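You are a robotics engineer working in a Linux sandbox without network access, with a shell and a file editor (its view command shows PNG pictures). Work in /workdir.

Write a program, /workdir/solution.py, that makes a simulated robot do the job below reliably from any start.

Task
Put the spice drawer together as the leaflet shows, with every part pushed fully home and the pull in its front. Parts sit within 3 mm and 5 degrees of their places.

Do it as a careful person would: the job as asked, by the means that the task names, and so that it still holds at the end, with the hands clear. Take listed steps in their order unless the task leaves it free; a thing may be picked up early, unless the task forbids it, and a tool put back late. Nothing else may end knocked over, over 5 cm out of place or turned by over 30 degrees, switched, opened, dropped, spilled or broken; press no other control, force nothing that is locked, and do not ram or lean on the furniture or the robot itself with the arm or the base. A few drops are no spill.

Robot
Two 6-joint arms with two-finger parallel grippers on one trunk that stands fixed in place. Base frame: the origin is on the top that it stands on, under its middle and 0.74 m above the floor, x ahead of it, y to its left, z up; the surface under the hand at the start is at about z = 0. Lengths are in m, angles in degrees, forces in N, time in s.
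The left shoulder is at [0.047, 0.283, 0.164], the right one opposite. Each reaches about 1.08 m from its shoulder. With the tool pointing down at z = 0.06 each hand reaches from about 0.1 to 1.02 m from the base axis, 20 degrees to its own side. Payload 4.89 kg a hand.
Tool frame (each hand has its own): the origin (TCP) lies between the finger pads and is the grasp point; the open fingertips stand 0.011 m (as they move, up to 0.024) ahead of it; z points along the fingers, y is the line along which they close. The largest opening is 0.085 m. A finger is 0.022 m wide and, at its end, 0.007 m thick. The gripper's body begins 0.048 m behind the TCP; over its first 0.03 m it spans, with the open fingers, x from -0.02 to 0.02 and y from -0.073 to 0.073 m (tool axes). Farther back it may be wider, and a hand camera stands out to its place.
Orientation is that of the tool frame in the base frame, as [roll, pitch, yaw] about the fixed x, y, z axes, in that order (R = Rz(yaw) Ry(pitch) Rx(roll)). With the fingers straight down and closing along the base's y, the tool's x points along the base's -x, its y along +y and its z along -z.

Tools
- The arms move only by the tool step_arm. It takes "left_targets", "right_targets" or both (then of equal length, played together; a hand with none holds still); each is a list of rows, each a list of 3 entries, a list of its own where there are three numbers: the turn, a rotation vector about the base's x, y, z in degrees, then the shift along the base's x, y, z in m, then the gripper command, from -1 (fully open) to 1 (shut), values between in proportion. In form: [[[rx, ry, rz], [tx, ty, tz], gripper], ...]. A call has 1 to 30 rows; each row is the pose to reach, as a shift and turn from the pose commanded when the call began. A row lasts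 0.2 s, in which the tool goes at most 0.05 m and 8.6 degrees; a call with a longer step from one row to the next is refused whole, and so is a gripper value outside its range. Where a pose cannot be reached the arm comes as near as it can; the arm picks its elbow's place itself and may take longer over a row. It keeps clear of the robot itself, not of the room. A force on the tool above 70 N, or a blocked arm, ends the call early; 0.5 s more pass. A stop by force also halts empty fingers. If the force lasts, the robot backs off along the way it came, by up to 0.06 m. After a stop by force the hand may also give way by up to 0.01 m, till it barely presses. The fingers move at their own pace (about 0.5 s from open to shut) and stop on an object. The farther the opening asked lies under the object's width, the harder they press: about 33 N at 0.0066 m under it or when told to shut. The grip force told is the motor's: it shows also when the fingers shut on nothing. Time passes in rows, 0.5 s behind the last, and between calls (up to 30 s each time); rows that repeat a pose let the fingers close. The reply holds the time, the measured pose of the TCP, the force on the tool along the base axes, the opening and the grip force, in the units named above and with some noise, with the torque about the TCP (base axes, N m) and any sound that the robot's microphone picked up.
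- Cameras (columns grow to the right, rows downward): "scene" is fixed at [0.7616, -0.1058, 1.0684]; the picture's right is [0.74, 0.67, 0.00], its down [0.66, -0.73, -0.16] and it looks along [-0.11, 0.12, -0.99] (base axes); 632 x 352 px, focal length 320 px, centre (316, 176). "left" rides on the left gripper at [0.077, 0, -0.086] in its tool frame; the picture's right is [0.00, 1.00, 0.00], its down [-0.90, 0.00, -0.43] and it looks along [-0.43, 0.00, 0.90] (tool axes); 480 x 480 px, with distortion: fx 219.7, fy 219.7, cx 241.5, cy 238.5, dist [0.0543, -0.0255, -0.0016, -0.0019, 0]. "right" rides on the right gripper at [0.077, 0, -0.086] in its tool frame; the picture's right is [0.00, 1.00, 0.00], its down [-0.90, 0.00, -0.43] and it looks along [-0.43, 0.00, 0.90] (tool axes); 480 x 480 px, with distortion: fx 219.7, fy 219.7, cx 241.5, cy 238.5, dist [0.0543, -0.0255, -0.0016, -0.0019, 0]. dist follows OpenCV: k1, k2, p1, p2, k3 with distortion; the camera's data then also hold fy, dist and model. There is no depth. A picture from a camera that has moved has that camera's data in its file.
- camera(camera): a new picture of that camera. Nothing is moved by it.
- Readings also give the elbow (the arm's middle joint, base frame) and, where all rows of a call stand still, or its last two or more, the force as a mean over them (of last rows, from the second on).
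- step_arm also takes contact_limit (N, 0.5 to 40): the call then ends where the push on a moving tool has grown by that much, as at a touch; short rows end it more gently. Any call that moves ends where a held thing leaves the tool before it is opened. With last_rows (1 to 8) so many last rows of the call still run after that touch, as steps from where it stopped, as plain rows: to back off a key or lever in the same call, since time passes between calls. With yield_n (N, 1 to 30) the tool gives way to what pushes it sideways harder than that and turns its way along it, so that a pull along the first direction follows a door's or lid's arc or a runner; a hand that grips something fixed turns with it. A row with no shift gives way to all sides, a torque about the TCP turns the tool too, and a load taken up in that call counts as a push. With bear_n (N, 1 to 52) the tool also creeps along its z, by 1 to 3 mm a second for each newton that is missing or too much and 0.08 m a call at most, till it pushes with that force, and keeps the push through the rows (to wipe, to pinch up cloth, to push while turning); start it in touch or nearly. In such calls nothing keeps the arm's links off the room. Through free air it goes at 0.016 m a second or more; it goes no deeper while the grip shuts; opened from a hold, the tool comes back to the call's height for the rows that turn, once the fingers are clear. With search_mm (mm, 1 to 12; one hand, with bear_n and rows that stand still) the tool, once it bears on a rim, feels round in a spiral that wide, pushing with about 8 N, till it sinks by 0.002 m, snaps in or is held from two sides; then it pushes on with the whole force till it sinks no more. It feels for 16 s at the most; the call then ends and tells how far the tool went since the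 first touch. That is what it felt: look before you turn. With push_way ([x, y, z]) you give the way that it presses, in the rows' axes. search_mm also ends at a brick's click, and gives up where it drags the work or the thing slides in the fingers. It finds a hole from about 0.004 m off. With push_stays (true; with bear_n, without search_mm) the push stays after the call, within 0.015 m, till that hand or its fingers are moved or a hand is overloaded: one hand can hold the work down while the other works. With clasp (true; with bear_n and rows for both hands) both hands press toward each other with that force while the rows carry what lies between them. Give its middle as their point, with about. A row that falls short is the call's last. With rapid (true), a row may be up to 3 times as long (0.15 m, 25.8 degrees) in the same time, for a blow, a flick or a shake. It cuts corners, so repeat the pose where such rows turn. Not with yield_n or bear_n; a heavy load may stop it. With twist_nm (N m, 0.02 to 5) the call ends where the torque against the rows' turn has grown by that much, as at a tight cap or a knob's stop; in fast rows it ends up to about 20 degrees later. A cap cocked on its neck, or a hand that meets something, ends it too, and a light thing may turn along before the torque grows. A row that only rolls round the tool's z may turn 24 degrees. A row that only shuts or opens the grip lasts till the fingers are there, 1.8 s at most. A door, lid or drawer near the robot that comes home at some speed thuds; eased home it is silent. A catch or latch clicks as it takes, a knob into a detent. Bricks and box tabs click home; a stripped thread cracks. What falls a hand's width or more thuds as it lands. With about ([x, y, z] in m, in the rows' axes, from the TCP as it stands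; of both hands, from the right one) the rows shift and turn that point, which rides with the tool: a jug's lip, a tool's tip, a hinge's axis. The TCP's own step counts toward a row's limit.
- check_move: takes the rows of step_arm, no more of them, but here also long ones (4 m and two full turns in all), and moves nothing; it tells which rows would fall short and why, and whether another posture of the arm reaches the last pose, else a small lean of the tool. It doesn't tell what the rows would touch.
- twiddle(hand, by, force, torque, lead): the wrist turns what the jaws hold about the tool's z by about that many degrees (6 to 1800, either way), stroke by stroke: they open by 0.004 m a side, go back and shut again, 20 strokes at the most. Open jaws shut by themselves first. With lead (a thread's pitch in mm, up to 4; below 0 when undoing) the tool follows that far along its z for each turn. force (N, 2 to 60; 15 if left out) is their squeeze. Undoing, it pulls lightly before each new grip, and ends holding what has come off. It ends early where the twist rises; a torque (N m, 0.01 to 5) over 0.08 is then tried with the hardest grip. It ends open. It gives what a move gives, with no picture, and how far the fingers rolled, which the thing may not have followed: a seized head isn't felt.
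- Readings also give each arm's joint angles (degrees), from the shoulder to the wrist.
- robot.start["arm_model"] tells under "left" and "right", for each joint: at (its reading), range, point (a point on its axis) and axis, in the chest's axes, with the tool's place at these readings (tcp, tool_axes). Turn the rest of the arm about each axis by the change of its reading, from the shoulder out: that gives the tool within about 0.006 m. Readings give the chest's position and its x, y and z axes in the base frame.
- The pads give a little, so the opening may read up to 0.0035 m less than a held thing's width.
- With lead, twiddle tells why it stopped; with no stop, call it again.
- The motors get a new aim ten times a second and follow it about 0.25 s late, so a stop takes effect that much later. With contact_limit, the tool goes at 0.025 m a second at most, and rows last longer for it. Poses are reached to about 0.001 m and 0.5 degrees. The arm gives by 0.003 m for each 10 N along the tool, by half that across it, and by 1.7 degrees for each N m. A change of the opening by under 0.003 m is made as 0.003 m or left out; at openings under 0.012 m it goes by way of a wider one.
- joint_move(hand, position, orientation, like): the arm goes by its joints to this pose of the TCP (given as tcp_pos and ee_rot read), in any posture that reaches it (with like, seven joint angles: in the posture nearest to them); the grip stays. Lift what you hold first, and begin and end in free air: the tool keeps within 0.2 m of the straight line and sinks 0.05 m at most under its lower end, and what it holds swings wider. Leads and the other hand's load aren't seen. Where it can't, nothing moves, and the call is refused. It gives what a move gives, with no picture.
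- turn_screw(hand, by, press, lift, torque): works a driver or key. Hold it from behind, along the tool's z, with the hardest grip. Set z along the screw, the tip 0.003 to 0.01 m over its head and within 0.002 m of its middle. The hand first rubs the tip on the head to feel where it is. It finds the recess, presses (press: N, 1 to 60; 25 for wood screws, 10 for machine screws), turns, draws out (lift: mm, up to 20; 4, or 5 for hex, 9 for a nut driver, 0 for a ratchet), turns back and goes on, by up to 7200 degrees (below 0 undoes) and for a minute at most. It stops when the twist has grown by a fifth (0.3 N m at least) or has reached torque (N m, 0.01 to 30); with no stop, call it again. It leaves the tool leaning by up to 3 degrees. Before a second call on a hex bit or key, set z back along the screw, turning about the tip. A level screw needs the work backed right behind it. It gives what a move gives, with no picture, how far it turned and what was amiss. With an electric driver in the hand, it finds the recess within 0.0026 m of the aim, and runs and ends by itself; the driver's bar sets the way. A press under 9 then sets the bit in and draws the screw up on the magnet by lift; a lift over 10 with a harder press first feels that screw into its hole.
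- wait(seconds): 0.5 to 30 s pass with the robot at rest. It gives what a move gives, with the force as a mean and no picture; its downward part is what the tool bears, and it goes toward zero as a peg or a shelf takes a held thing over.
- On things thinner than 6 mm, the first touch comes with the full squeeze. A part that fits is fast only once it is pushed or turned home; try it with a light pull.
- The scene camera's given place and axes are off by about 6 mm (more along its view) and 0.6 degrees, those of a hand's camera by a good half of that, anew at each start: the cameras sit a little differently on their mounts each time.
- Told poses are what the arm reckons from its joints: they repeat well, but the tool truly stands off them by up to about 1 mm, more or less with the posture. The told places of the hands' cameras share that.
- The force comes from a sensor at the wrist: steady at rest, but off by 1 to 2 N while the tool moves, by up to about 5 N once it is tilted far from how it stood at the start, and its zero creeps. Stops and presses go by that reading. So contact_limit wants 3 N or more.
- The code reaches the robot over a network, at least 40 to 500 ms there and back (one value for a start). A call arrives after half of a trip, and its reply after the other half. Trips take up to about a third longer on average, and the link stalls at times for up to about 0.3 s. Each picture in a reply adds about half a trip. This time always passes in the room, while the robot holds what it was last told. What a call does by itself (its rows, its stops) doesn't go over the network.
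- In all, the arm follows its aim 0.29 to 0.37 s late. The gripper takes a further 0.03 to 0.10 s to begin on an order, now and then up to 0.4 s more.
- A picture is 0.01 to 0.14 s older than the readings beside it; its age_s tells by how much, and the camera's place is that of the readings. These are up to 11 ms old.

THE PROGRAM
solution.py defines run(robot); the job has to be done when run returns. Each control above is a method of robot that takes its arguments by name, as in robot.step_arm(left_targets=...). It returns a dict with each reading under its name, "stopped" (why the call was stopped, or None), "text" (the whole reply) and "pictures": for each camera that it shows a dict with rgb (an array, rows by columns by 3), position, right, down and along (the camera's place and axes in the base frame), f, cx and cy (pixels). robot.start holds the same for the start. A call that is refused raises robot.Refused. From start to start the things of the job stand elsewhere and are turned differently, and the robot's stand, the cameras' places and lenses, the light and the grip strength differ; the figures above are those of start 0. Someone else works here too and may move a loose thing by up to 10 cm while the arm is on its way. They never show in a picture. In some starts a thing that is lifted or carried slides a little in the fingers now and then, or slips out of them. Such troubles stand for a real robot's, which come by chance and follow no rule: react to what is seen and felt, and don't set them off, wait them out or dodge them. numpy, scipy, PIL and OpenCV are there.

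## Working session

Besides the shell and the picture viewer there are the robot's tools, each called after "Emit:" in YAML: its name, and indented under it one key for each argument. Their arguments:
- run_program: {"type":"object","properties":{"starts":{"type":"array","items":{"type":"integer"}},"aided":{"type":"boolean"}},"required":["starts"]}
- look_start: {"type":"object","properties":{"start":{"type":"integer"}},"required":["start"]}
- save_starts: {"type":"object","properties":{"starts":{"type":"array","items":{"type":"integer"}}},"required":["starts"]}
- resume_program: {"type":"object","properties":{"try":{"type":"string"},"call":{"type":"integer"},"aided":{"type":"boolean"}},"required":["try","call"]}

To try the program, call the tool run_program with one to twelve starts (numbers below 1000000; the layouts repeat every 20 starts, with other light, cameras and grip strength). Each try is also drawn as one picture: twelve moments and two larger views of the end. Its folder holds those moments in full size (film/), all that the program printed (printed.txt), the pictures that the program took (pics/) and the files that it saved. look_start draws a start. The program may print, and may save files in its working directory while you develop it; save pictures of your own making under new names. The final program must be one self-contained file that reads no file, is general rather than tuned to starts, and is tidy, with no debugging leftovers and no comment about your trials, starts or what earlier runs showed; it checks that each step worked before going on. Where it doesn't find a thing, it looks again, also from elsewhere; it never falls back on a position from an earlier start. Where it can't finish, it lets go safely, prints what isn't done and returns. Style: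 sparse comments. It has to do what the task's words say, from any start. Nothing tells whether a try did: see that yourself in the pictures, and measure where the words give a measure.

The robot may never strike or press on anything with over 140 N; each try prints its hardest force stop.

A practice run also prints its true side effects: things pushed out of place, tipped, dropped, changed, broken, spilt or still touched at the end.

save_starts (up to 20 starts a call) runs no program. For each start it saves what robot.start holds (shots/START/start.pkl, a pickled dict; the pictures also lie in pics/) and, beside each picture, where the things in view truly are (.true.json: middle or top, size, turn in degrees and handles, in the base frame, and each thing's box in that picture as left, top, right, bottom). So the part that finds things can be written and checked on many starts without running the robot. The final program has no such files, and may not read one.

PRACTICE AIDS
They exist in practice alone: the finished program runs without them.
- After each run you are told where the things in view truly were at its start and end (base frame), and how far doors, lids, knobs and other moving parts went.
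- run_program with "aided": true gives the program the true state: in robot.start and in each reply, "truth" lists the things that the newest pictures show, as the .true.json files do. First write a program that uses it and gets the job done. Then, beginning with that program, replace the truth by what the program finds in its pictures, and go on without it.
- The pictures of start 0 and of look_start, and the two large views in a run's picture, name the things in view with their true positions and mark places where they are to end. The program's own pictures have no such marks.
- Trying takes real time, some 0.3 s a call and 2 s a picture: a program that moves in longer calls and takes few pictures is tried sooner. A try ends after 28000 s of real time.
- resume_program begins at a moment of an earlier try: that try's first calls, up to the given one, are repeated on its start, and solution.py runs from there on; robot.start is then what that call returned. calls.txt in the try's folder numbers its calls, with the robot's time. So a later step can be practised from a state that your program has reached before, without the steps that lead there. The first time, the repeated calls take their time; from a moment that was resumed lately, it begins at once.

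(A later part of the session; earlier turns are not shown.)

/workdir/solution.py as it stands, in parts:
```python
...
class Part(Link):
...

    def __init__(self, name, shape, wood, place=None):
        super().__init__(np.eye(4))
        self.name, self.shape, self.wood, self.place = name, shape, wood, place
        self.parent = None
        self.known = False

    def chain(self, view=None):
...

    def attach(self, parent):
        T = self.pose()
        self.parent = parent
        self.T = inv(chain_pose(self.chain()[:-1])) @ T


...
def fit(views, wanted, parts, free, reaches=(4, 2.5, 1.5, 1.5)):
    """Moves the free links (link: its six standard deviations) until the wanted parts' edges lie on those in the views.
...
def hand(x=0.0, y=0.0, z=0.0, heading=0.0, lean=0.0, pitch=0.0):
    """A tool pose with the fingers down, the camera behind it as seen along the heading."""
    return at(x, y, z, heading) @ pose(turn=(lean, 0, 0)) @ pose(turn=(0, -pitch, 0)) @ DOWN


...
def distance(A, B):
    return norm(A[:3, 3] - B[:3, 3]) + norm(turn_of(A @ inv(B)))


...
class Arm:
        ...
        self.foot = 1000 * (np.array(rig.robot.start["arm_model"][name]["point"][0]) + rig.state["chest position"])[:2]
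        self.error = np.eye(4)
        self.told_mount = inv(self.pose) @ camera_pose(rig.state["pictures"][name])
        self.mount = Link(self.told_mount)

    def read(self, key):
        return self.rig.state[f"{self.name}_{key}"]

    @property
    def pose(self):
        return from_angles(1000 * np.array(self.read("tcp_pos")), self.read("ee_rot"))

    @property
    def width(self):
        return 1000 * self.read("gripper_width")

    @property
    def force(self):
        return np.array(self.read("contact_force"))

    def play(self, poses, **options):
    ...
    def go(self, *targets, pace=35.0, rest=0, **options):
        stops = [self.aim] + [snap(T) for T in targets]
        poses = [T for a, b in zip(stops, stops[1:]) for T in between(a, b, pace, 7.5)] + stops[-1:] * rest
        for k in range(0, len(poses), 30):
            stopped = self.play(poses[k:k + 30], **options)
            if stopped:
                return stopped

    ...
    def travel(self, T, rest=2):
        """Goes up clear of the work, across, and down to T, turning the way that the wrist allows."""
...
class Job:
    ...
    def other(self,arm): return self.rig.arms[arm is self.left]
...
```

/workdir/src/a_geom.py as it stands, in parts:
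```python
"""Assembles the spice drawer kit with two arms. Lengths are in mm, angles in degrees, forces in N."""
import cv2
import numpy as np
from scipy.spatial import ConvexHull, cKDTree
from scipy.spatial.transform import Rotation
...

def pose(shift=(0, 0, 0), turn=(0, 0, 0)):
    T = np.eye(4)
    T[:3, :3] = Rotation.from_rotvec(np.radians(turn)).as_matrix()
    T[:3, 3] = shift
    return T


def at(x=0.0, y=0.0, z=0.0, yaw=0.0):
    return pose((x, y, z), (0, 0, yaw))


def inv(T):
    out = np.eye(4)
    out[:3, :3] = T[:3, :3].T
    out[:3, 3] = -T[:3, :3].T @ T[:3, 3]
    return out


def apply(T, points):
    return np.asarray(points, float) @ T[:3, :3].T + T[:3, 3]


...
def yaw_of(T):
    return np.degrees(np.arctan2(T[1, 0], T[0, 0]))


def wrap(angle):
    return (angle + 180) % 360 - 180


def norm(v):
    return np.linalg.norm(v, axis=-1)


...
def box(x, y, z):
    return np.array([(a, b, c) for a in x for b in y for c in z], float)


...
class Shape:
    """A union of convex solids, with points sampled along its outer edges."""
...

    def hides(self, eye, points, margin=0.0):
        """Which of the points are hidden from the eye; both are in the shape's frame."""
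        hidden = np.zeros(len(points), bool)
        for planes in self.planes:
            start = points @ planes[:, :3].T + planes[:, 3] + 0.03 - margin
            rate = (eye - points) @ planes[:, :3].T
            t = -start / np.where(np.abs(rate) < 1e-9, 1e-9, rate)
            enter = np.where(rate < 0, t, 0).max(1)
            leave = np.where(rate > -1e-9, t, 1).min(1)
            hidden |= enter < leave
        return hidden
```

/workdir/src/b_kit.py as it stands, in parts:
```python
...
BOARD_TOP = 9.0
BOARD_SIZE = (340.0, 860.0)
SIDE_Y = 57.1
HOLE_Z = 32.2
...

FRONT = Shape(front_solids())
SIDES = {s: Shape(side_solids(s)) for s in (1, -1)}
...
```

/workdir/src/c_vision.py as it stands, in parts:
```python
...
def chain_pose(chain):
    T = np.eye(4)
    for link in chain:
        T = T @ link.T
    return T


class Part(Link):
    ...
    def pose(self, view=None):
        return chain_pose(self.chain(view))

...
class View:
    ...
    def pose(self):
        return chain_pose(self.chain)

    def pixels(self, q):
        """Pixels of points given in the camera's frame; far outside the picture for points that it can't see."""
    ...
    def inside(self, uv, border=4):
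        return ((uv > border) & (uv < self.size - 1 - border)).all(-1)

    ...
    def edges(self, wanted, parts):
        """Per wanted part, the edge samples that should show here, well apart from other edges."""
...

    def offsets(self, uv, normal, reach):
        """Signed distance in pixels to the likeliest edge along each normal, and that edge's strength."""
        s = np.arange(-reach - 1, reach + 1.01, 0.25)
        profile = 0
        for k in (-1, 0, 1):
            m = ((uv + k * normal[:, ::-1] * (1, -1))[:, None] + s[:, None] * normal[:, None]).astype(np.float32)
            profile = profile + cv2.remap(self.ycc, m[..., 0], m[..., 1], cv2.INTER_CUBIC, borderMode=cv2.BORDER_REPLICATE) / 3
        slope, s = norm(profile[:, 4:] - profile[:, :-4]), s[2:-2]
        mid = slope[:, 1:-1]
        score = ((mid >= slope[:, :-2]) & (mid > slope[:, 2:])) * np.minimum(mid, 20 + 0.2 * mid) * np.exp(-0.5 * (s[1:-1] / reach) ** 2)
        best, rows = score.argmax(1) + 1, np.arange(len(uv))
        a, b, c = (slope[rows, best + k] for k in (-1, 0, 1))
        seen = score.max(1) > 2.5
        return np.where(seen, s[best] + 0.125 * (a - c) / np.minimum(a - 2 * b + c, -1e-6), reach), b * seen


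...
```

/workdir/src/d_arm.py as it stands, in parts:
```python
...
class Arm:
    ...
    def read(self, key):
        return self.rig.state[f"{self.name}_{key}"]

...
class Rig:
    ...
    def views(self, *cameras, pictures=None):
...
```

View /workdir/v/a.png

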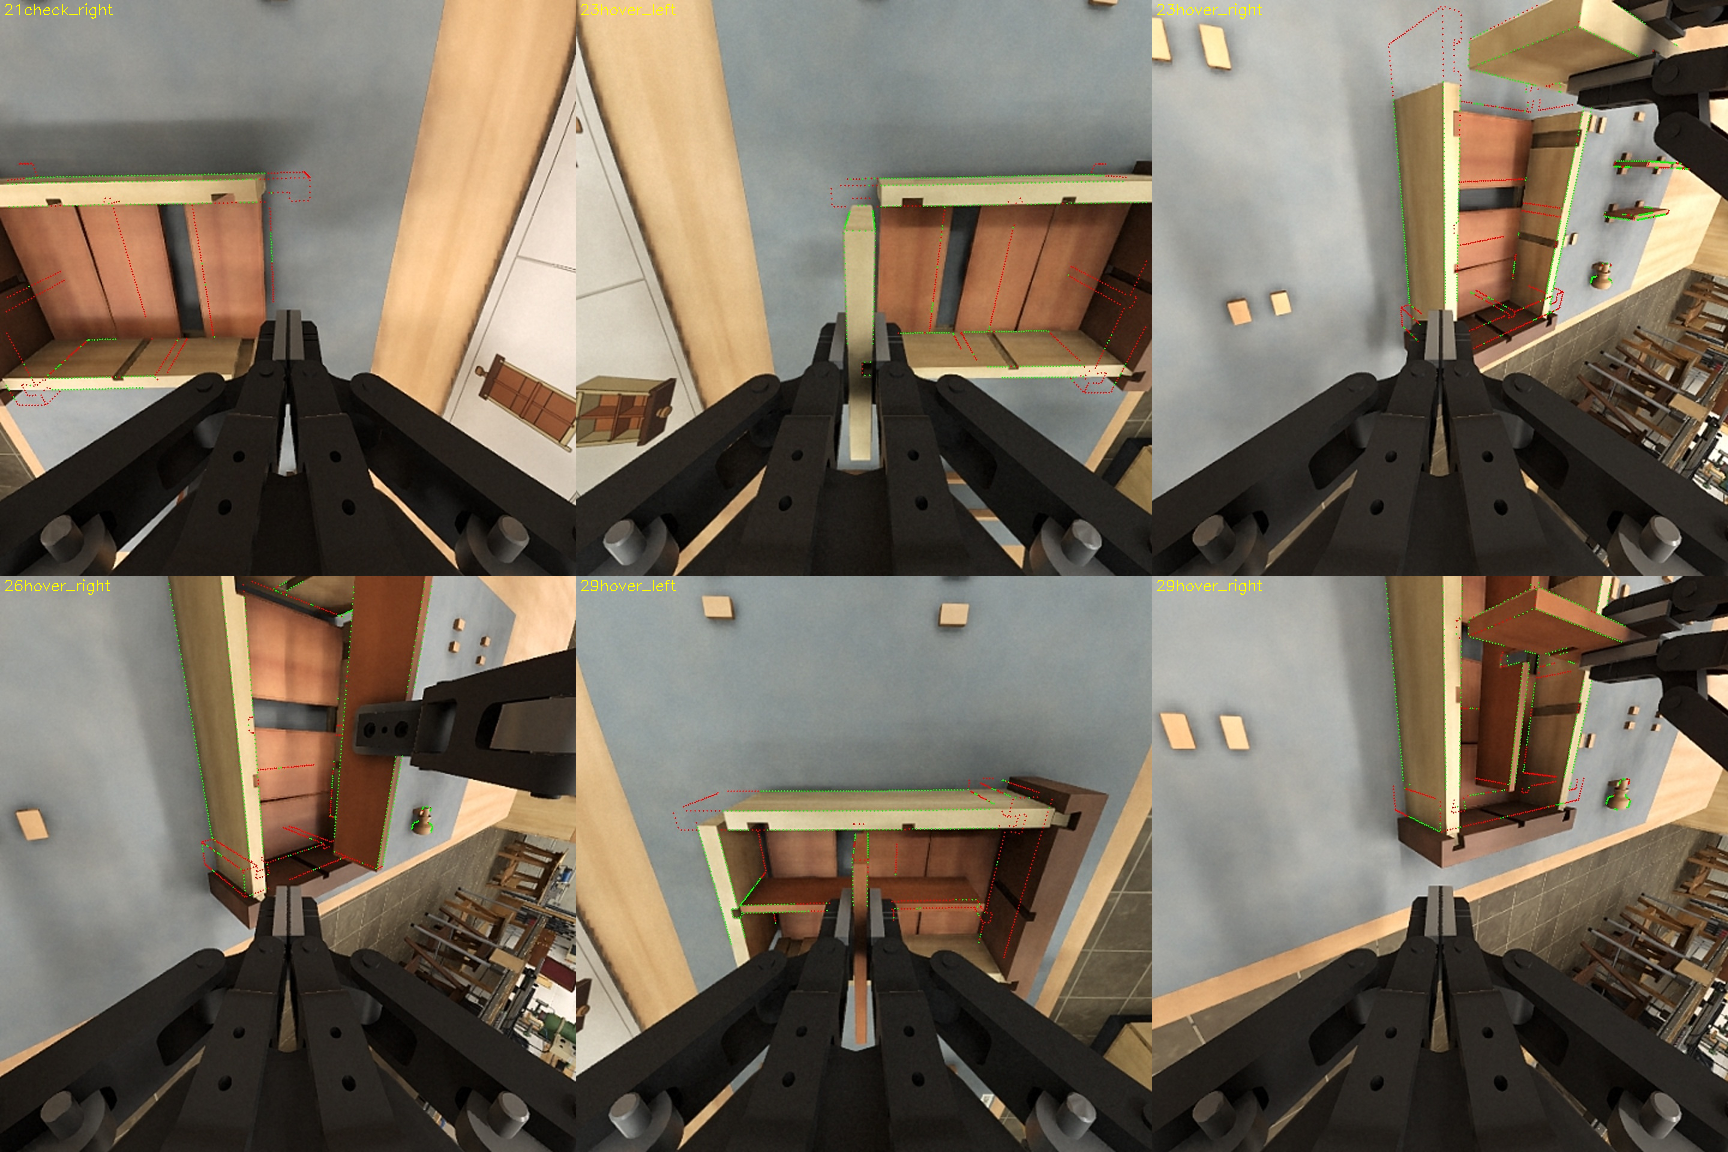

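```bash
cd /workdir && cat dev/lib.py && cat runs/011_start2/calls.txt | head -30 && ls runs/011_start2/pics | head && python3 - <<'E'
import pickle,json
s=pickle.load(open('shots/6/start.pkl','rb'))
print(s.keys()); print(s['arm_model']['left']); print(s['text'][:1500])
import glob
for f in glob.glob('shots/6/pics/*'): print(f)
for t in json.load(open(glob.glob('shots/6/pics/*scene*.true.json')[0])) : print(t)
E
```

```text
import numpy as np, cv2, pickle, os
from scipy.spatial.transform import Rotation as Rot
def rv(v): return Rot.from_rotvec(np.radians(v)).as_matrix()
def Rz(a): return rv([0,0,a])
def Ry(a): return rv([0,a,0])
def Rx(a): return rv([a,0,0])
DOWN=np.diag([-1.,1,-1])
CAMP=np.array([0.077,0,-0.086]); CAMR=np.array([[0,1,0],[-0.9025,0,-0.4306],[-0.4306,0,0.9025]]).T
class Bot:
    def __init__(s,robot):
        s.r=robot; s.last=robot.start; s.grip={'left':-1,'right':-1}; s.n=0
        for h in s.grip:
            if s.last[h+'_grip_force']>5: s.grip[h]=1
            else: s.grip[h]=float(np.clip(1-2*s.last[h+'_gripper_width']/0.085,-1,1))
    def pose(s,h):
        return np.array(s.last[h+'_tcp_pos']),Rot.from_euler('xyz',s.last[h+'_ee_rot'],degrees=True).as_matrix()
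    def go(s,h,p=None,R=None,g=None,v=0.04,w=8,hold=0,**kw):
        while True:
            p0,R0=s.pose(h)
            p=p0 if p is None else np.array(p,float); R=R0 if R is None else R
            if g is not None: s.grip[h]=g
            d=p-p0; r=Rot.from_matrix(R@R0.T).as_rotvec(degrees=True)
            n=max(1,int(np.ceil(max(np.linalg.norm(d)/v,np.linalg.norm(r)/w))))
            rows=[[list(r*k/n),list(d*k/n),s.grip[h]] for k in range(1,min(n,30)+1)]
            rows=(rows+[rows[-1]]*hold)[:30]
            s.last=s.r.step_arm(**{h+'_targets':rows},**kw)
            if s.last['stopped']: print('STOP',s.last['stopped'])
            if n<=30 or s.last['stopped']: return s.last
    def cam(s,h,pos,at,up=(1,0,0)):
        z=np.array(at,float)-pos; z/=np.linalg.norm(z)
        y=np.array(up,float); y-=z*(y@z); y/=np.linalg.norm(y)
        C=np.array([np.cross(y,z),y,z]).T; R=C@CAMR.T
        return np.array(pos)-R@CAMP,R
    def shot(s,h,name):
        r=s.r.camera(camera=h); p=r['pictures'][h]
        pickle.dump({'pic':p,'read':{k:v for k,v in s.last.items() if k!='pictures'},'truth':r.get('truth')},open(name+'.pkl','wb'))
        cv2.imwrite(name+'.png',p['rgb'][:,:,::-1]); return p
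def aim(pos,at,up):
    z=np.array(at,float)-pos; z/=np.linalg.norm(z)
    x=np.array(up,float); x-=z*(x@z); x/=np.linalg.norm(x)
    R=np.array([x,np.cross(z,x),z]).T
    return np.array(pos)-R@CAMP,R
1 1.7 s step_arm
2 4.2 s step_arm
3 4.4 s camera
4 8.2 s step_arm
5 8.3 s camera
6 11.4 s step_arm
7 15.2 s step_arm
8 15.3 s camera
9 19.3 s step_arm
10 19.4 s camera
11 21.8 s step_arm
12 22.7 s step_arm
13 25.1 s step_arm
14 25.2 s camera
15 29.0 s step_arm
16 29.1 s camera
17 32.3 s step_arm
18 36.0 s step_arm
19 36.1 s camera
20 40.1 s step_arm
21 40.2 s camera
22 42.8 s step_arm
23 45.4 s step_arm
24 46.7 s step_arm
25 49.6 s step_arm
26 49.7 s camera
27 50.8 s step_arm
28 53.1 s step_arm
29 54.2 s step_arm
30 55.3 s step_arm
000_left.json
000_left.png
000_right.json
000_right.png
000_scene.json
000_scene.png
003_left.json
003_left.png
006_left.json
006_left.png
dict_keys(['stopped', 'text', 'clock', 'left_tcp_pos', 'left_ee_rot', 'left_contact_force', 'left_wrist_torque', 'left_gripper_width', 'left_grip_force', 'left_joint angles', 'left_elbow', 'right_tcp_pos', 'right_ee_rot', 'right_contact_force', 'right_wrist_torque', 'right_gripper_width', 'right_grip_force', 'right_joint angles', 'right_elbow', 'chest position', 'chest axes', 'pictures', 'arm_model'])
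{'at': [-0.92, 7.94, 0.0, 89.29, 97.23, 89.99, -0.94], 'range': [[-170.0, 170.0], [-95.0, 112.0], [0.0, 0.0], [2.0, 164.0], [-66.0, 273.0], [-170.0, 170.0], [-175.0, 175.0]], 'point': [[0.06, 0.42, 0.0], [0.0622, 0.282, 0.0], [0.0622, 0.282, 0.0], [0.1188, 0.4139, 0.421], [0.5077, 0.4202, 0.3716], [0.5097, 0.2932, 0.3716], [0.6097, 0.2948, 0.2716]], 'axis': [[0.0, 0.0, -1.0], [-0.016, 0.9999, 0.0], [0.0, 0.0, 0.0], [-0.016, 0.9999, 0.0], [0.016, -0.9999, 0.0], [0.9999, 0.016, -0.0001], [0.0001, 0.0002, 1.0]], 'slides': [False, False, False, False, False, False, False], 'tcp': [0.6097, 0.2947, 0.1295], 'tool_axes': [[-1.0, 0.0004, 0.0001], [0.0004, 1.0, -0.0002], [-0.0001, -0.0002, -1.0]]}
clock: 0.0
left_tcp_pos: [0.6096, 0.2948, 0.2936]
left_ee_rot: [-180.0, 0.0, 180.0]
left_contact_force: [0.0, 0.0, 0.0]
left_wrist_torque: [0.0, 0.0, 0.0]
left_gripper_width: 0.0851
left_grip_force: 0.1
left_joint angles: [-0.9, 7.9, 0.0, 89.3, 97.2, 90.0, -0.9]
left_elbow: [0.1188, 0.4141, 0.585]
right_tcp_pos: [0.4932, -0.2669, 0.3785]
right_ee_rot: [180.0, 0.0, 180.0]
right_contact_force: [0.0, 0.0, 0.0]
right_wrist_torque: [0.0, 0.0, 0.0]
right_gripper_width: 0.0851
right_grip_force: 0.0
right_joint angles: [2.5, -6.8, 0.0, 91.8, 84.9, 90.0, 2.5]
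right_elbow: [0.0091, -0.415, 0.586]
chest position: [0.0001, -0.0, 0.1639]
chest axes: [[1.0, -0.0002, 0.0], [0.0002, 1.0, 0.0], [0.0, 0.0, 1.0]]
shots/6/pics/000_scene.png
shots/6/pics/000_left.json
shots/6/pics/000_left.png
shots/6/pics/000_scene.json
shots/6/pics/000_scene.true.json
shots/6/pics/000_right.true.json
shots/6/pics/000_right.png
shots/6/pics/000_left.true.json
shots/6/pics/000_right.json
time_s
things
```

```bash
cd /workdir && python3 - <<'E'
import json
for t in json.load(open('shots/6/pics/000_scene.true.json'))['things']: print(t)
E
python3 - <<'E'
import re
p='/workdir/src/a_geom.py'
s=open(p).read()
s=s.replace('''import cv2
import numpy as np
''','''from functools import cached_property
from itertools import product

import cv2
import numpy as np
''')
s=s.replace('''def pose(shift=(0, 0, 0), turn=(0, 0, 0)):
    T = np.eye(4)
    T[:3, :3] = Rotation.from_rotvec(np.radians(turn)).as_matrix()
    T[:3, 3] = shift
    return T
''','''def pose(shift=(0, 0, 0), turn=(0, 0, 0)):
    """A pose from a shift and a rotation vector, or a stack of poses from arrays of them."""
    R = Rotation.from_rotvec(np.radians(turn)).as_matrix()
    T = np.tile(np.eye(4), R.shape[:-2] + (1, 1))
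    T[..., :3, :3], T[..., :3, 3] = R, shift
    return T
''')
s=s.replace('''    return np.asarray(points, float) @ T[:3, :3].T + T[:3, 3]
''','''    shift = T[:3, 3] if T.ndim == 2 else T[:, None, :3, 3]
    return np.asarray(points, float) @ np.swapaxes(T[..., :3, :3], -1, -2) + shift
''')
s=s.replace('''    def hides(self, eye''','''    def holds(self, points, depth=0.0):
        return np.any([(points @ planes[:, :3].T + planes[:, 3]).max(1) < -depth for planes in self.planes], axis=0)

    def resting(self, turn):
        """The pose, turned so, that rests on z = 0 with its middle over the origin."""
        T = pose(turn=turn)
        T[:3, 3] = -np.r_[apply(T, self.middle)[:2], apply(T, self.corners)[:, 2].min()]
        return T

    def outline(self, T):
        """Edge samples that bound the shape at this pose as seen from above, their directions, and their height."""
        up = self.faces @ T[2, :3] > 0.05
        i = np.nonzero((up[:, 0] != up[:, 1]) & ~self.hides(1e5 * T[2, :3], self.points))[0]
        points = apply(T, self.points[i])
        height = np.median(points[:, 2])
        level = np.abs(points[:, 2] - height) < 6
        return points[level], self.ways[i[level]] @ T[:3, :3].T, height

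    def hides(self, eye''')
open(p,'w').write(s)
E
cat > src/c2_search.py <<'E'


# ---------------------------------------------------------------- searching

def scan(views, wanted, parts, link, frame, span, step, blur=3.0):
    """Tries a grid of moves of the link about a frame on it, leaves it where the edges agree best and returns that score."""
    samples = []
    for view in views:
        points, ways = [], []
        for part, i, _, _ in view.edges(wanted, parts):
            chain = part.chain(view)
            n = chain.index(link) + 1
            T, to_camera = inv(frame) @ chain_pose(chain[n:]), inv(view.pose()) @ chain_pose(chain[:n]) @ frame
            points.append(apply(T, part.shape.points[i]))
            ways.append(part.shape.ways[i] @ T[:3, :3].T)
        if points:
            every = 1 + sum(map(len, points)) // 140
            samples.append((view, to_camera, np.vstack(points)[::every], np.vstack(ways)[::every], every))
    if not samples:
        return 0.0
    step = np.repeat(step, 3) * (np.array(span) > 0)
    grid = lambda counts: np.array(list(product(*(range(-n, n + 1) for n in counts))), float)
    moves = grid(np.round(span / np.maximum(step, 1e-9)).astype(int)) * step
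    for blur in (blur, 0.6 * blur, 0.35 * blur):
        score = 0
        for view, to_camera, points, ways, every in samples:
            T = to_camera @ pose(moves[:, :3], moves[:, 3:])
            score = score + every * np.exp(-0.5 * (view.edge_gap(apply(T, points), apply(T, points + ways)) / blur) ** 2).sum(1)
        best, step = moves[np.argsort(-score)[:12]], step * 0.4
        moves = (best[:, None] + grid((step > 0) * 1) * step).reshape(-1, 6)
    link.T = link.T @ frame @ pose(best[0, :3], best[0, 3:]) @ inv(frame)
    return score.max() / sum(every * len(points) for _, _, points, _, every in samples)


def edge_field(views, parts, low, high, z, scale):
    """Edges of all views laid onto a level plane, as doubled directions; those that truly lie in the plane add up."""
    x, y = np.meshgrid(np.arange(low[0], high[0], scale), np.arange(low[1], high[1], scale))
    points = np.dstack([x, y, np.full(x.shape, z)])
    field, total = 0, 1e-6
    for view in views:
        q = apply(inv(view.pose()), points)
        uv = view.pixels(q).astype(np.float32)
        coarse = points[2::4, 2::4] - (0, 0, 2)
        clear = view.clear(coarse.reshape(-1, 3), parts).reshape(coarse.shape[:2]).astype(np.float32)
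        weight = view.inside(uv) * cv2.resize(clear, x.shape[::-1]) / np.maximum(norm(q), 250) ** 2
        flat = cv2.GaussianBlur(cv2.remap(view.ycc, uv[..., 0], uv[..., 1], cv2.INTER_LINEAR), (0, 0), 0.5)
        dx, dy = (cv2.Sobel(flat, cv2.CV_32F, *d, scale=0.125) for d in ((1, 0), (0, 1)))
        tensor = np.dstack([(dx * dx - dy * dy).sum(2), 2 * (dx * dy).sum(2)])
        field = field + tensor * (weight / ((dx * dx + dy * dy).sum(2) + 40))[..., None]
        total = total + weight
    return (field / total[..., None]).astype(np.float32)


def candidates(views, parts, shape, rest, low, high, scale=2.0, count=4):
    """The likeliest (score, pose) of a shape that rests as given, but for a half turn."""
    points, ways, height = shape.outline(rest)
    radius = int(norm(points[:, :2]).max() / scale) + 2
    low, high = low - radius * scale, high + radius * scale
    field = edge_field(views, parts, low, high, height, scale)
    doubled = 2 * np.arctan2(ways[:, 0], -ways[:, 1])
    yaws = np.arange(0, 180, np.clip(130 / radius, 1.5, 10))
    scores = []
    for yaw in yaws:
        template = np.zeros((2 * radius + 1, 2 * radius + 1, 2), np.float32)
        u, v = np.round(apply(at(yaw=yaw), points)[:, :2] / scale + radius).astype(int).T
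        np.add.at(template, (v, u), np.c_[np.cos(doubled + np.radians(2 * yaw)), np.sin(doubled + np.radians(2 * yaw))] / len(points))
        scores.append(cv2.matchTemplate(field, template, cv2.TM_CCORR))
    score, best = np.max(scores, 0), np.argmax(scores, 0)
    found = []
    for _ in range(count):
        v, u = np.unravel_index(score.argmax(), score.shape)
        found.append((score[v, u], at(*(low + scale * (radius + np.array([u, v]))), 0, yaws[best[v, u]]) @ rest))
        score[max(v - 5, 0):v + 6, max(u - 5, 0):u + 6] = -1
    return found
E
python3 - <<'E'
p='/workdir/src/c_vision.py'
s=open(p).read()
s=s.replace('''    def offsets(self, uv''','''    @cached_property
    def edge_distances(self):
        """For twelve directions, how far each pixel is from an edge that runs that way."""
        dx, dy = (cv2.Sobel(self.ycc, cv2.CV_32F, *d) for d in ((1, 0), (0, 1)))
        edge = cv2.Canny(dx.astype(np.int16), dy.astype(np.int16), 18, 36, L2gradient=True) > 0
        way = np.degrees(np.arctan2(2 * (dx * dy).sum(2), (dx * dx - dy * dy).sum(2))) + 180
        return np.array([cv2.distanceTransform((~edge | (np.abs(wrap(way - 30 * k)) > 32)).astype(np.uint8), cv2.DIST_L2, 3)
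                         for k in range(12)])

    def edge_gap(self, q, further):
        """Pixels from each point (camera frame) to the nearest edge that runs toward the further point."""
        uv = self.pixels(q)
        way = self.pixels(further) - uv
        k = np.round(np.degrees(np.arctan2(way[..., 1], way[..., 0])) / 15).astype(int) % 12
        u, v = np.moveaxis(np.clip(np.round(uv).astype(int), 0, self.size - 1), -1, 0)
        return np.where(self.inside(uv), self.edge_distances[k, v, u], 9)

    def offsets(self, uv''')
open(p,'w').write(s)
p='/workdir/src/b_kit.py'
s=open(p).read()
s=s.replace("BOARD_SIZE = (340.0, 860.0)\n","")
s=s.replace("FRONT = Shape(front","BOARD = Shape([box((-170, 170), (-430, 430), (0, BOARD_TOP))], spacing=5.0)\nFRONT = Shape(front")
open(p,'w').write(s)
E
mv src/c_vision.py src/c1_vision.py
cat > dev/off.py <<'E'
import glob,pickle,json,time,sys
for f in sorted(glob.glob('/workdir/src/*.py')): exec(compile(open(f).read(),f,'exec'))
exec(open('/workdir/dev/dbg.py').read())
class Fake:
    def __init__(s,start): s.start=start
def start_of(n): return pickle.load(open(f'/workdir/shots/{n}/start.pkl','rb'))
def truth_of(n):
    out={}
    for f in glob.glob(f'/workdir/shots/{n}/pics/*.true.json'):
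        for t in json.load(open(f))['things']: out[t['name']]=t
    return out
E
cat > dev/t_board.py <<'E'
exec(open('/workdir/dev/off.py').read())
for n in sorted(int(p.split('/')[-1]) for p in glob.glob('shots/*')):
    st=start_of(n); rig=Rig(Fake(st)); t0=time.time()
    vs=rig.views(None,*rig.arms,pictures=st['pictures'])
    c=candidates(vs,[],BOARD,np.eye(4),np.array([250,-350]),np.array([850,350]),scale=8.0,count=3)
    tr=[t for k,t in truth_of(n).items() if 'board' in k][0]
    print(n,[(round(float(s),2),T[:2,3]-1000*np.array(tr['centre'][:2]),round(yaw_of(T),1)) for s,T in c],tr['yaw'],'%.1f'%(time.time()-t0))
E
python3 dev/t_board.py
```

```text
{'name': 'left drawer side', 'centre': [0.52, -0.137, 0.035], 'size': [0.01, 0.174, 0.052], 'yaw': 135.0, 'tilt': 0, 'foot_top_z': [0.009, 0.061], 'box': [257, 125, 284, 183]}
{'name': 'right drawer side', 'centre': [0.294, 0.089, 0.035], 'size': [0.01, 0.174, 0.052], 'yaw': 135.0, 'tilt': 0, 'foot_top_z': [0.009, 0.061], 'box': [358, 84, 387, 142]}
{'name': 'cedar bottom slat', 'centre': [0.573, -0.283, 0.021], 'size': [0.113, 0.048, 0.006], 'yaw': 138.0, 'tilt': 0, 'foot_top_z': [0.018, 0.024], 'box': [198, 137, 240, 168]}
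{'name': 'cedar bottom slat', 'centre': [0.633, -0.223, 0.021], 'size': [0.113, 0.048, 0.006], 'yaw': 133.0, 'tilt': 0, 'foot_top_z': [0.018, 0.024], 'box': [208, 165, 250, 193]}
{'name': 'cedar bottom slat', 'centre': [0.693, -0.163, 0.021], 'size': [0.113, 0.048, 0.006], 'yaw': 137.0, 'tilt': 0, 'foot_top_z': [0.018, 0.024], 'box': [218, 190, 261, 221]}
{'name': 'ash drawer back', 'centre': [0.145, 0.124, 0.035], 'size': [0.112, 0.01, 0.052], 'yaw': 135.0, 'tilt': 0, 'foot_top_z': [0.009, 0.061], 'box': [382, 62, 420, 84]}
{'name': 'long cherry divider', 'centre': [0.18, 0.173, 0.027], 'size': [0.152, 0.006, 0.036], 'yaw': 135.0, 'tilt': 0, 'foot_top_z': [0.009, 0.045], 'box': [387, 78, 436, 103]}
{'name': 'short cherry divider', 'centre': [0.23, 0.209, 0.027], 'size': [0.109, 0.006, 0.036], 'yaw': 135.0, 'tilt': 0, 'foot_top_z': [0.009, 0.045], 'box': [398, 100, 435, 119]}
{'name': 'turned beech pull', 'centre': [0.317, 0.248, 0.022], 'size': [0.026, 0.026, 0.038], 'yaw': 135.0, 'tilt': 90, 'foot_top_z': [0.008, 0.036], 'box': [414, 135, 424, 149]}
{'name': 'walnut drawer front', 'centre': [0.473, 0.042, 0.038], 'size': [0.14, 0.018, 0.058], 'yaw': 135.0, 'tilt': 0, 'foot_top_z': [0.009, 0.067], 'box': [310, 149, 358, 175]}
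{'name': 'spice drawer leaflet', 'centre': [0.207, -0.239, 0.133], 'size': [0.42, 0.193, 0.265], 'yaw': 126.0, 'tilt': 0, 'foot_top_z': [0.0, 0.265], 'box': [182, 0, 355, 96]}
0 [(0.64, array([-4., -3.]), np.float64(0.0)), (0.47, array([  -4., -195.]), np.float64(0.0)), (0.43, array([  -4., -267.]), np.float64(0.0))] 90.0 0.2
1 [(0.62, array([4., 5.]), np.float64(0.0)), (0.47, array([  12., -195.]), np.float64(2.2)), (0.44, array([ 4., 77.]), np.float64(0.0))] 90.0 0.2
2 [(0.7, array([-4., -1.]), np.float64(0.0)), (0.52, array([  -4., -201.]), np.float64(178.5)), (0.51, array([ -4., -49.]), np.float64(0.0))] 90.0 0.2
3 [(0.71, array([-4., -3.]), np.float64(0.0)), (0.53, array([ -4., -51.]), np.float64(0.0)), (0.5, array([-4., 69.]), np.float64(0.0))] 90.0 0.2
4 [(0.73, array([-4.,  1.]), np.float64(0.0)), (0.53, array([ -4., -47.]), np.float64(0.0)), (0.51, array([  -4., -191.]), np.float64(0.0))] 90.0 0.2
5 [(0.66, array([6., 1.]), np.float64(178.5)), (0.5, array([  -2., -191.]), np.float64(178.5)), (0.46, array([  6., -47.]), np.float64(178.5))] 90.0 0.2Traceback (most recent call last):
  File "/workdir/dev/t_board.py", line 6, in <module>
    tr=[t for k,t in truth_of(n).items() if 'board' in k][0]
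       ~~~~~~~~~~~~~~~~~~~~~~~~~~~~~~~~~~~~~~~~~~~~~~~~~~^^^
IndexError: list index out of range
```

```bash
cd /workdir && python3 - <<'E'
p='dev/t_board.py'
s=open(p).read()
s=s.replace("tr=[t for k,t in truth_of(n).items() if 'board' in k][0]","f=truth_of(n)['walnut drawer front']; O=at(1000*f['centre'][0],1000*f['centre'][1],0,f['yaw']-90)@at(-64)")
s=s.replace("T[:2,3]-1000*np.array(tr['centre'][:2]),round(yaw_of(T),1)) for s,T in c],tr['yaw']","np.round(T[:2,3]-O[:2,3]).tolist(),round(float(yaw_of(T)),1)) for s,T in c],f['yaw']")
open(p,'w').write(s)
E
python3 dev/t_board.py
```

```text
0 [(0.64, [-4.0, -3.0], 0.0), (0.47, [-4.0, -195.0], 0.0), (0.43, [-4.0, -267.0], 0.0)] 90.0 0.2
1 [(0.62, [4.0, 5.0], 0.0), (0.47, [12.0, -195.0], 2.2), (0.44, [4.0, 77.0], 0.0)] 90.0 0.2
2 [(0.7, [-4.0, -1.0], 0.0), (0.52, [-4.0, -201.0], 178.5), (0.51, [-4.0, -49.0], 0.0)] 90.0 0.2
3 [(0.71, [-4.0, -3.0], 0.0), (0.53, [-4.0, -51.0], 0.0), (0.5, [-4.0, 69.0], 0.0)] 90.0 0.2
4 [(0.73, [-4.0, 1.0], 0.0), (0.53, [-4.0, -47.0], 0.0), (0.51, [-4.0, -191.0], 0.0)] 90.0 0.2
5 [(0.66, [6.0, 1.0], 178.5), (0.5, [-2.0, -191.0], 178.5), (0.46, [6.0, -47.0], 178.5)] 90.0 0.2
6 [(0.56, [-2.0, -3.0], 44.1), (0.46, [126.0, -131.0], 46.3), (0.44, [-50.0, 45.0], 44.1)] 135.0 0.2
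7 [(0.68, [4.0, -3.0], 0.0), (0.48, [-4.0, -195.0], 0.0), (0.48, [4.0, 61.0], 0.0)] 90.0 0.2
8 [(0.72, [-4.0, -3.0], 0.0), (0.52, [-4.0, 61.0], 0.0), (0.51, [-4.0, -59.0], 0.0)] 90.0 0.2
9 [(0.54, [-4.0, -3.0], 0.0), (0.37, [-4.0, 61.0], 178.5), (0.36, [-4.0, 261.0], 0.0)] 90.0 0.2
10 [(0.72, [4.0, -3.0], 0.0), (0.52, [4.0, -51.0], 0.0), (0.51, [4.0, 61.0], 0.0)] 90.0 0.2
11 [(0.69, [-4.0, 1.0], 0.0), (0.48, [-4.0, -199.0], 178.5), (0.47, [-4.0, 57.0], 0.0)] 90.0 0.2
12 [(0.62, [-2.0, -3.0], 0.0), (0.44, [-2.0, 61.0], 0.0), (0.44, [-2.0, 189.0], 0.0)] 90.0 0.2
13 [(0.7, [4.0, 3.0], 0.0), (0.49, [4.0, 59.0], 0.0), (0.49, [-4.0, -189.0], 0.0)] 90.0 0.2
14 [(0.7, [-4.0, -3.0], 0.0), (0.49, [4.0, -203.0], 2.2), (0.48, [-4.0, -59.0], 0.0)] 90.0 0.2
15 [(0.62, [4.0, -3.0], 0.0), (0.44, [4.0, -51.0], 2.2), (0.43, [4.0, -195.0], 2.2)] 90.0 0.2
16 [(0.67, [-4.0, -3.0], 0.0), (0.49, [-4.0, -195.0], 0.0), (0.45, [-4.0, 69.0], 0.0)] 90.0 0.2
17 [(0.68, [-4.0, 3.0], 0.0), (0.46, [-4.0, 51.0], 0.0), (0.46, [-4.0, -45.0], 0.0)] 90.0 0.2
18 [(0.71, [-4.0, 5.0], 0.0), (0.52, [-4.0, 69.0], 0.0), (0.51, [-4.0, -51.0], 0.0)] 90.0 0.2
19 [(0.68, [-4.0, 3.0], 0.0), (0.5, [-4.0, 67.0], 0.0), (0.48, [-4.0, -197.0], 0.0)] 90.0 0.2
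```

```bash
cd /workdir && python3 - <<'E'
p='/workdir/src/c1_vision.py'
s=open(p).read()
s=s.replace('''    def __init__(self, name, shape, wood, place=None):
        super().__init__(np.eye(4))
        self.name, self.shape, self.wood, self.place = name, shape, wood, place
        self.parent = None
        self.known = False
''','''    def __init__(self, name, shape):
        super().__init__(np.eye(4))
        self.name, self.shape = name, shape
        self.parent = None
        self.known = False
''')
s=s.replace('''    def attach(self, parent):''','''    @property
    def middle(self):
        return apply(self.pose(), self.shape.middle)

    def attach(self, parent):''')
open(p,'w').write(s)
p='/workdir/src/c2_search.py'
s=open(p).read()
s=s.replace('''    """The likeliest (score, pose) of a shape that rests as given, but for a half turn."""''','''    """The likeliest places, but for a half turn, of a shape that rests as given with its middle between two corners."""''')
s=s.replace('''        found.append((score[v, u], at(*(low + scale * (radius + np.array([u, v]))), 0, yaws[best[v, u]]) @ rest))
''','''        found.append(at(*(low + scale * (radius + np.array([u, v]))), 0, yaws[best[v, u]]))
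''')
s+='''

def resting_play(part, tilt=0.1):
    """Standard deviations, along the part's own axes, for a part that rests on something level."""
    axes = np.abs(part.pose()[:3, :3].T)
    return np.r_[axes @ (1.5, 1.5, max(tilt, 0.3)), axes @ (tilt, tilt, 1.5)]


def level_frame(part):
    return inv(part.pose()) @ at(*part.middle, yaw_of(part.pose()))


def overlaps(part, others):
    points = apply(part.pose(), part.shape.points)
    return any(other.shape.holds(apply(inv(other.pose()), points), -1).mean() > 0.15 for other in others)


def best_views(views, point, count=4):
    seeing = [v for v in views if v.inside(v.pixels(apply(inv(v.pose()), point)), 20) and v.clear(point[None], [])[0]]
    return sorted(seeing, key=lambda v: norm(v.pose()[:3, 3] - point))[:count]


def search(views, part, others, rests, low, high):
    """Puts the part where it explains the views best, and tells how sure that is, from 0 to 1."""
    tries, results = [], [(0.0, part.T)]
    for rest in rests:
        for place, half in product(candidates(views, others, part.shape, rest, low, high), (0, 180)):
            part.T = place @ at(yaw=half) @ rest
            near = best_views(views, part.middle)
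            if near and not overlaps(part, others):
                tries.append((scan(near, [part], others + [part], part, inv(rest), (3, 3, 0, 0, 0, 2), (3, 2)), part.T, near))
    for _, part.T, near in sorted(tries, key=lambda t: -t[0])[:3]:
        share, count = fit(near, [part], others + [part], {part: resting_play(part)}, (3, 2, 1.5))[part]
        results.append((share * count / (count + 20), part.T))
    sure, part.T = max(results, key=lambda r: r[0])
    return sure
'''
open(p,'w').write(s)
E
cat > dev/survey_only.py <<'E'
import pickle
def run(robot):
    rig=Rig(robot)
    vs=rig.views(None,*rig.arms,pictures=robot.start['pictures'])
    O=candidates(vs,[],BOARD,np.eye(4),np.array([250,-350]),np.array([850,350]),8.0,1)[0]
    if O[0,0]<0: O=O@at(yaw=180)
    out=[]
    for a in rig.arms:
        o=rig.arms[a is rig.left]; o.go(hand(480,o.side*380,300))
        s=a.side
        for T in (hand(0,s*260,140,s*90),hand(60,s*250,160),hand(60,s*70,140,0,-s*30),hand(10,s*30,140,-s*90)):
            r=a.travel(O@T,rest=3); print(r,distance(a.aim,a.pose),a.read('joint angles'))
            out.append((a.name,dict(rig.state),robot.camera(camera=a.name)))
    pickle.dump((robot.start,out),open('survey.pkl','wb'))
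E
cat src/*.py dev/survey_only.py > solution.py
```

```text
(no output)
```

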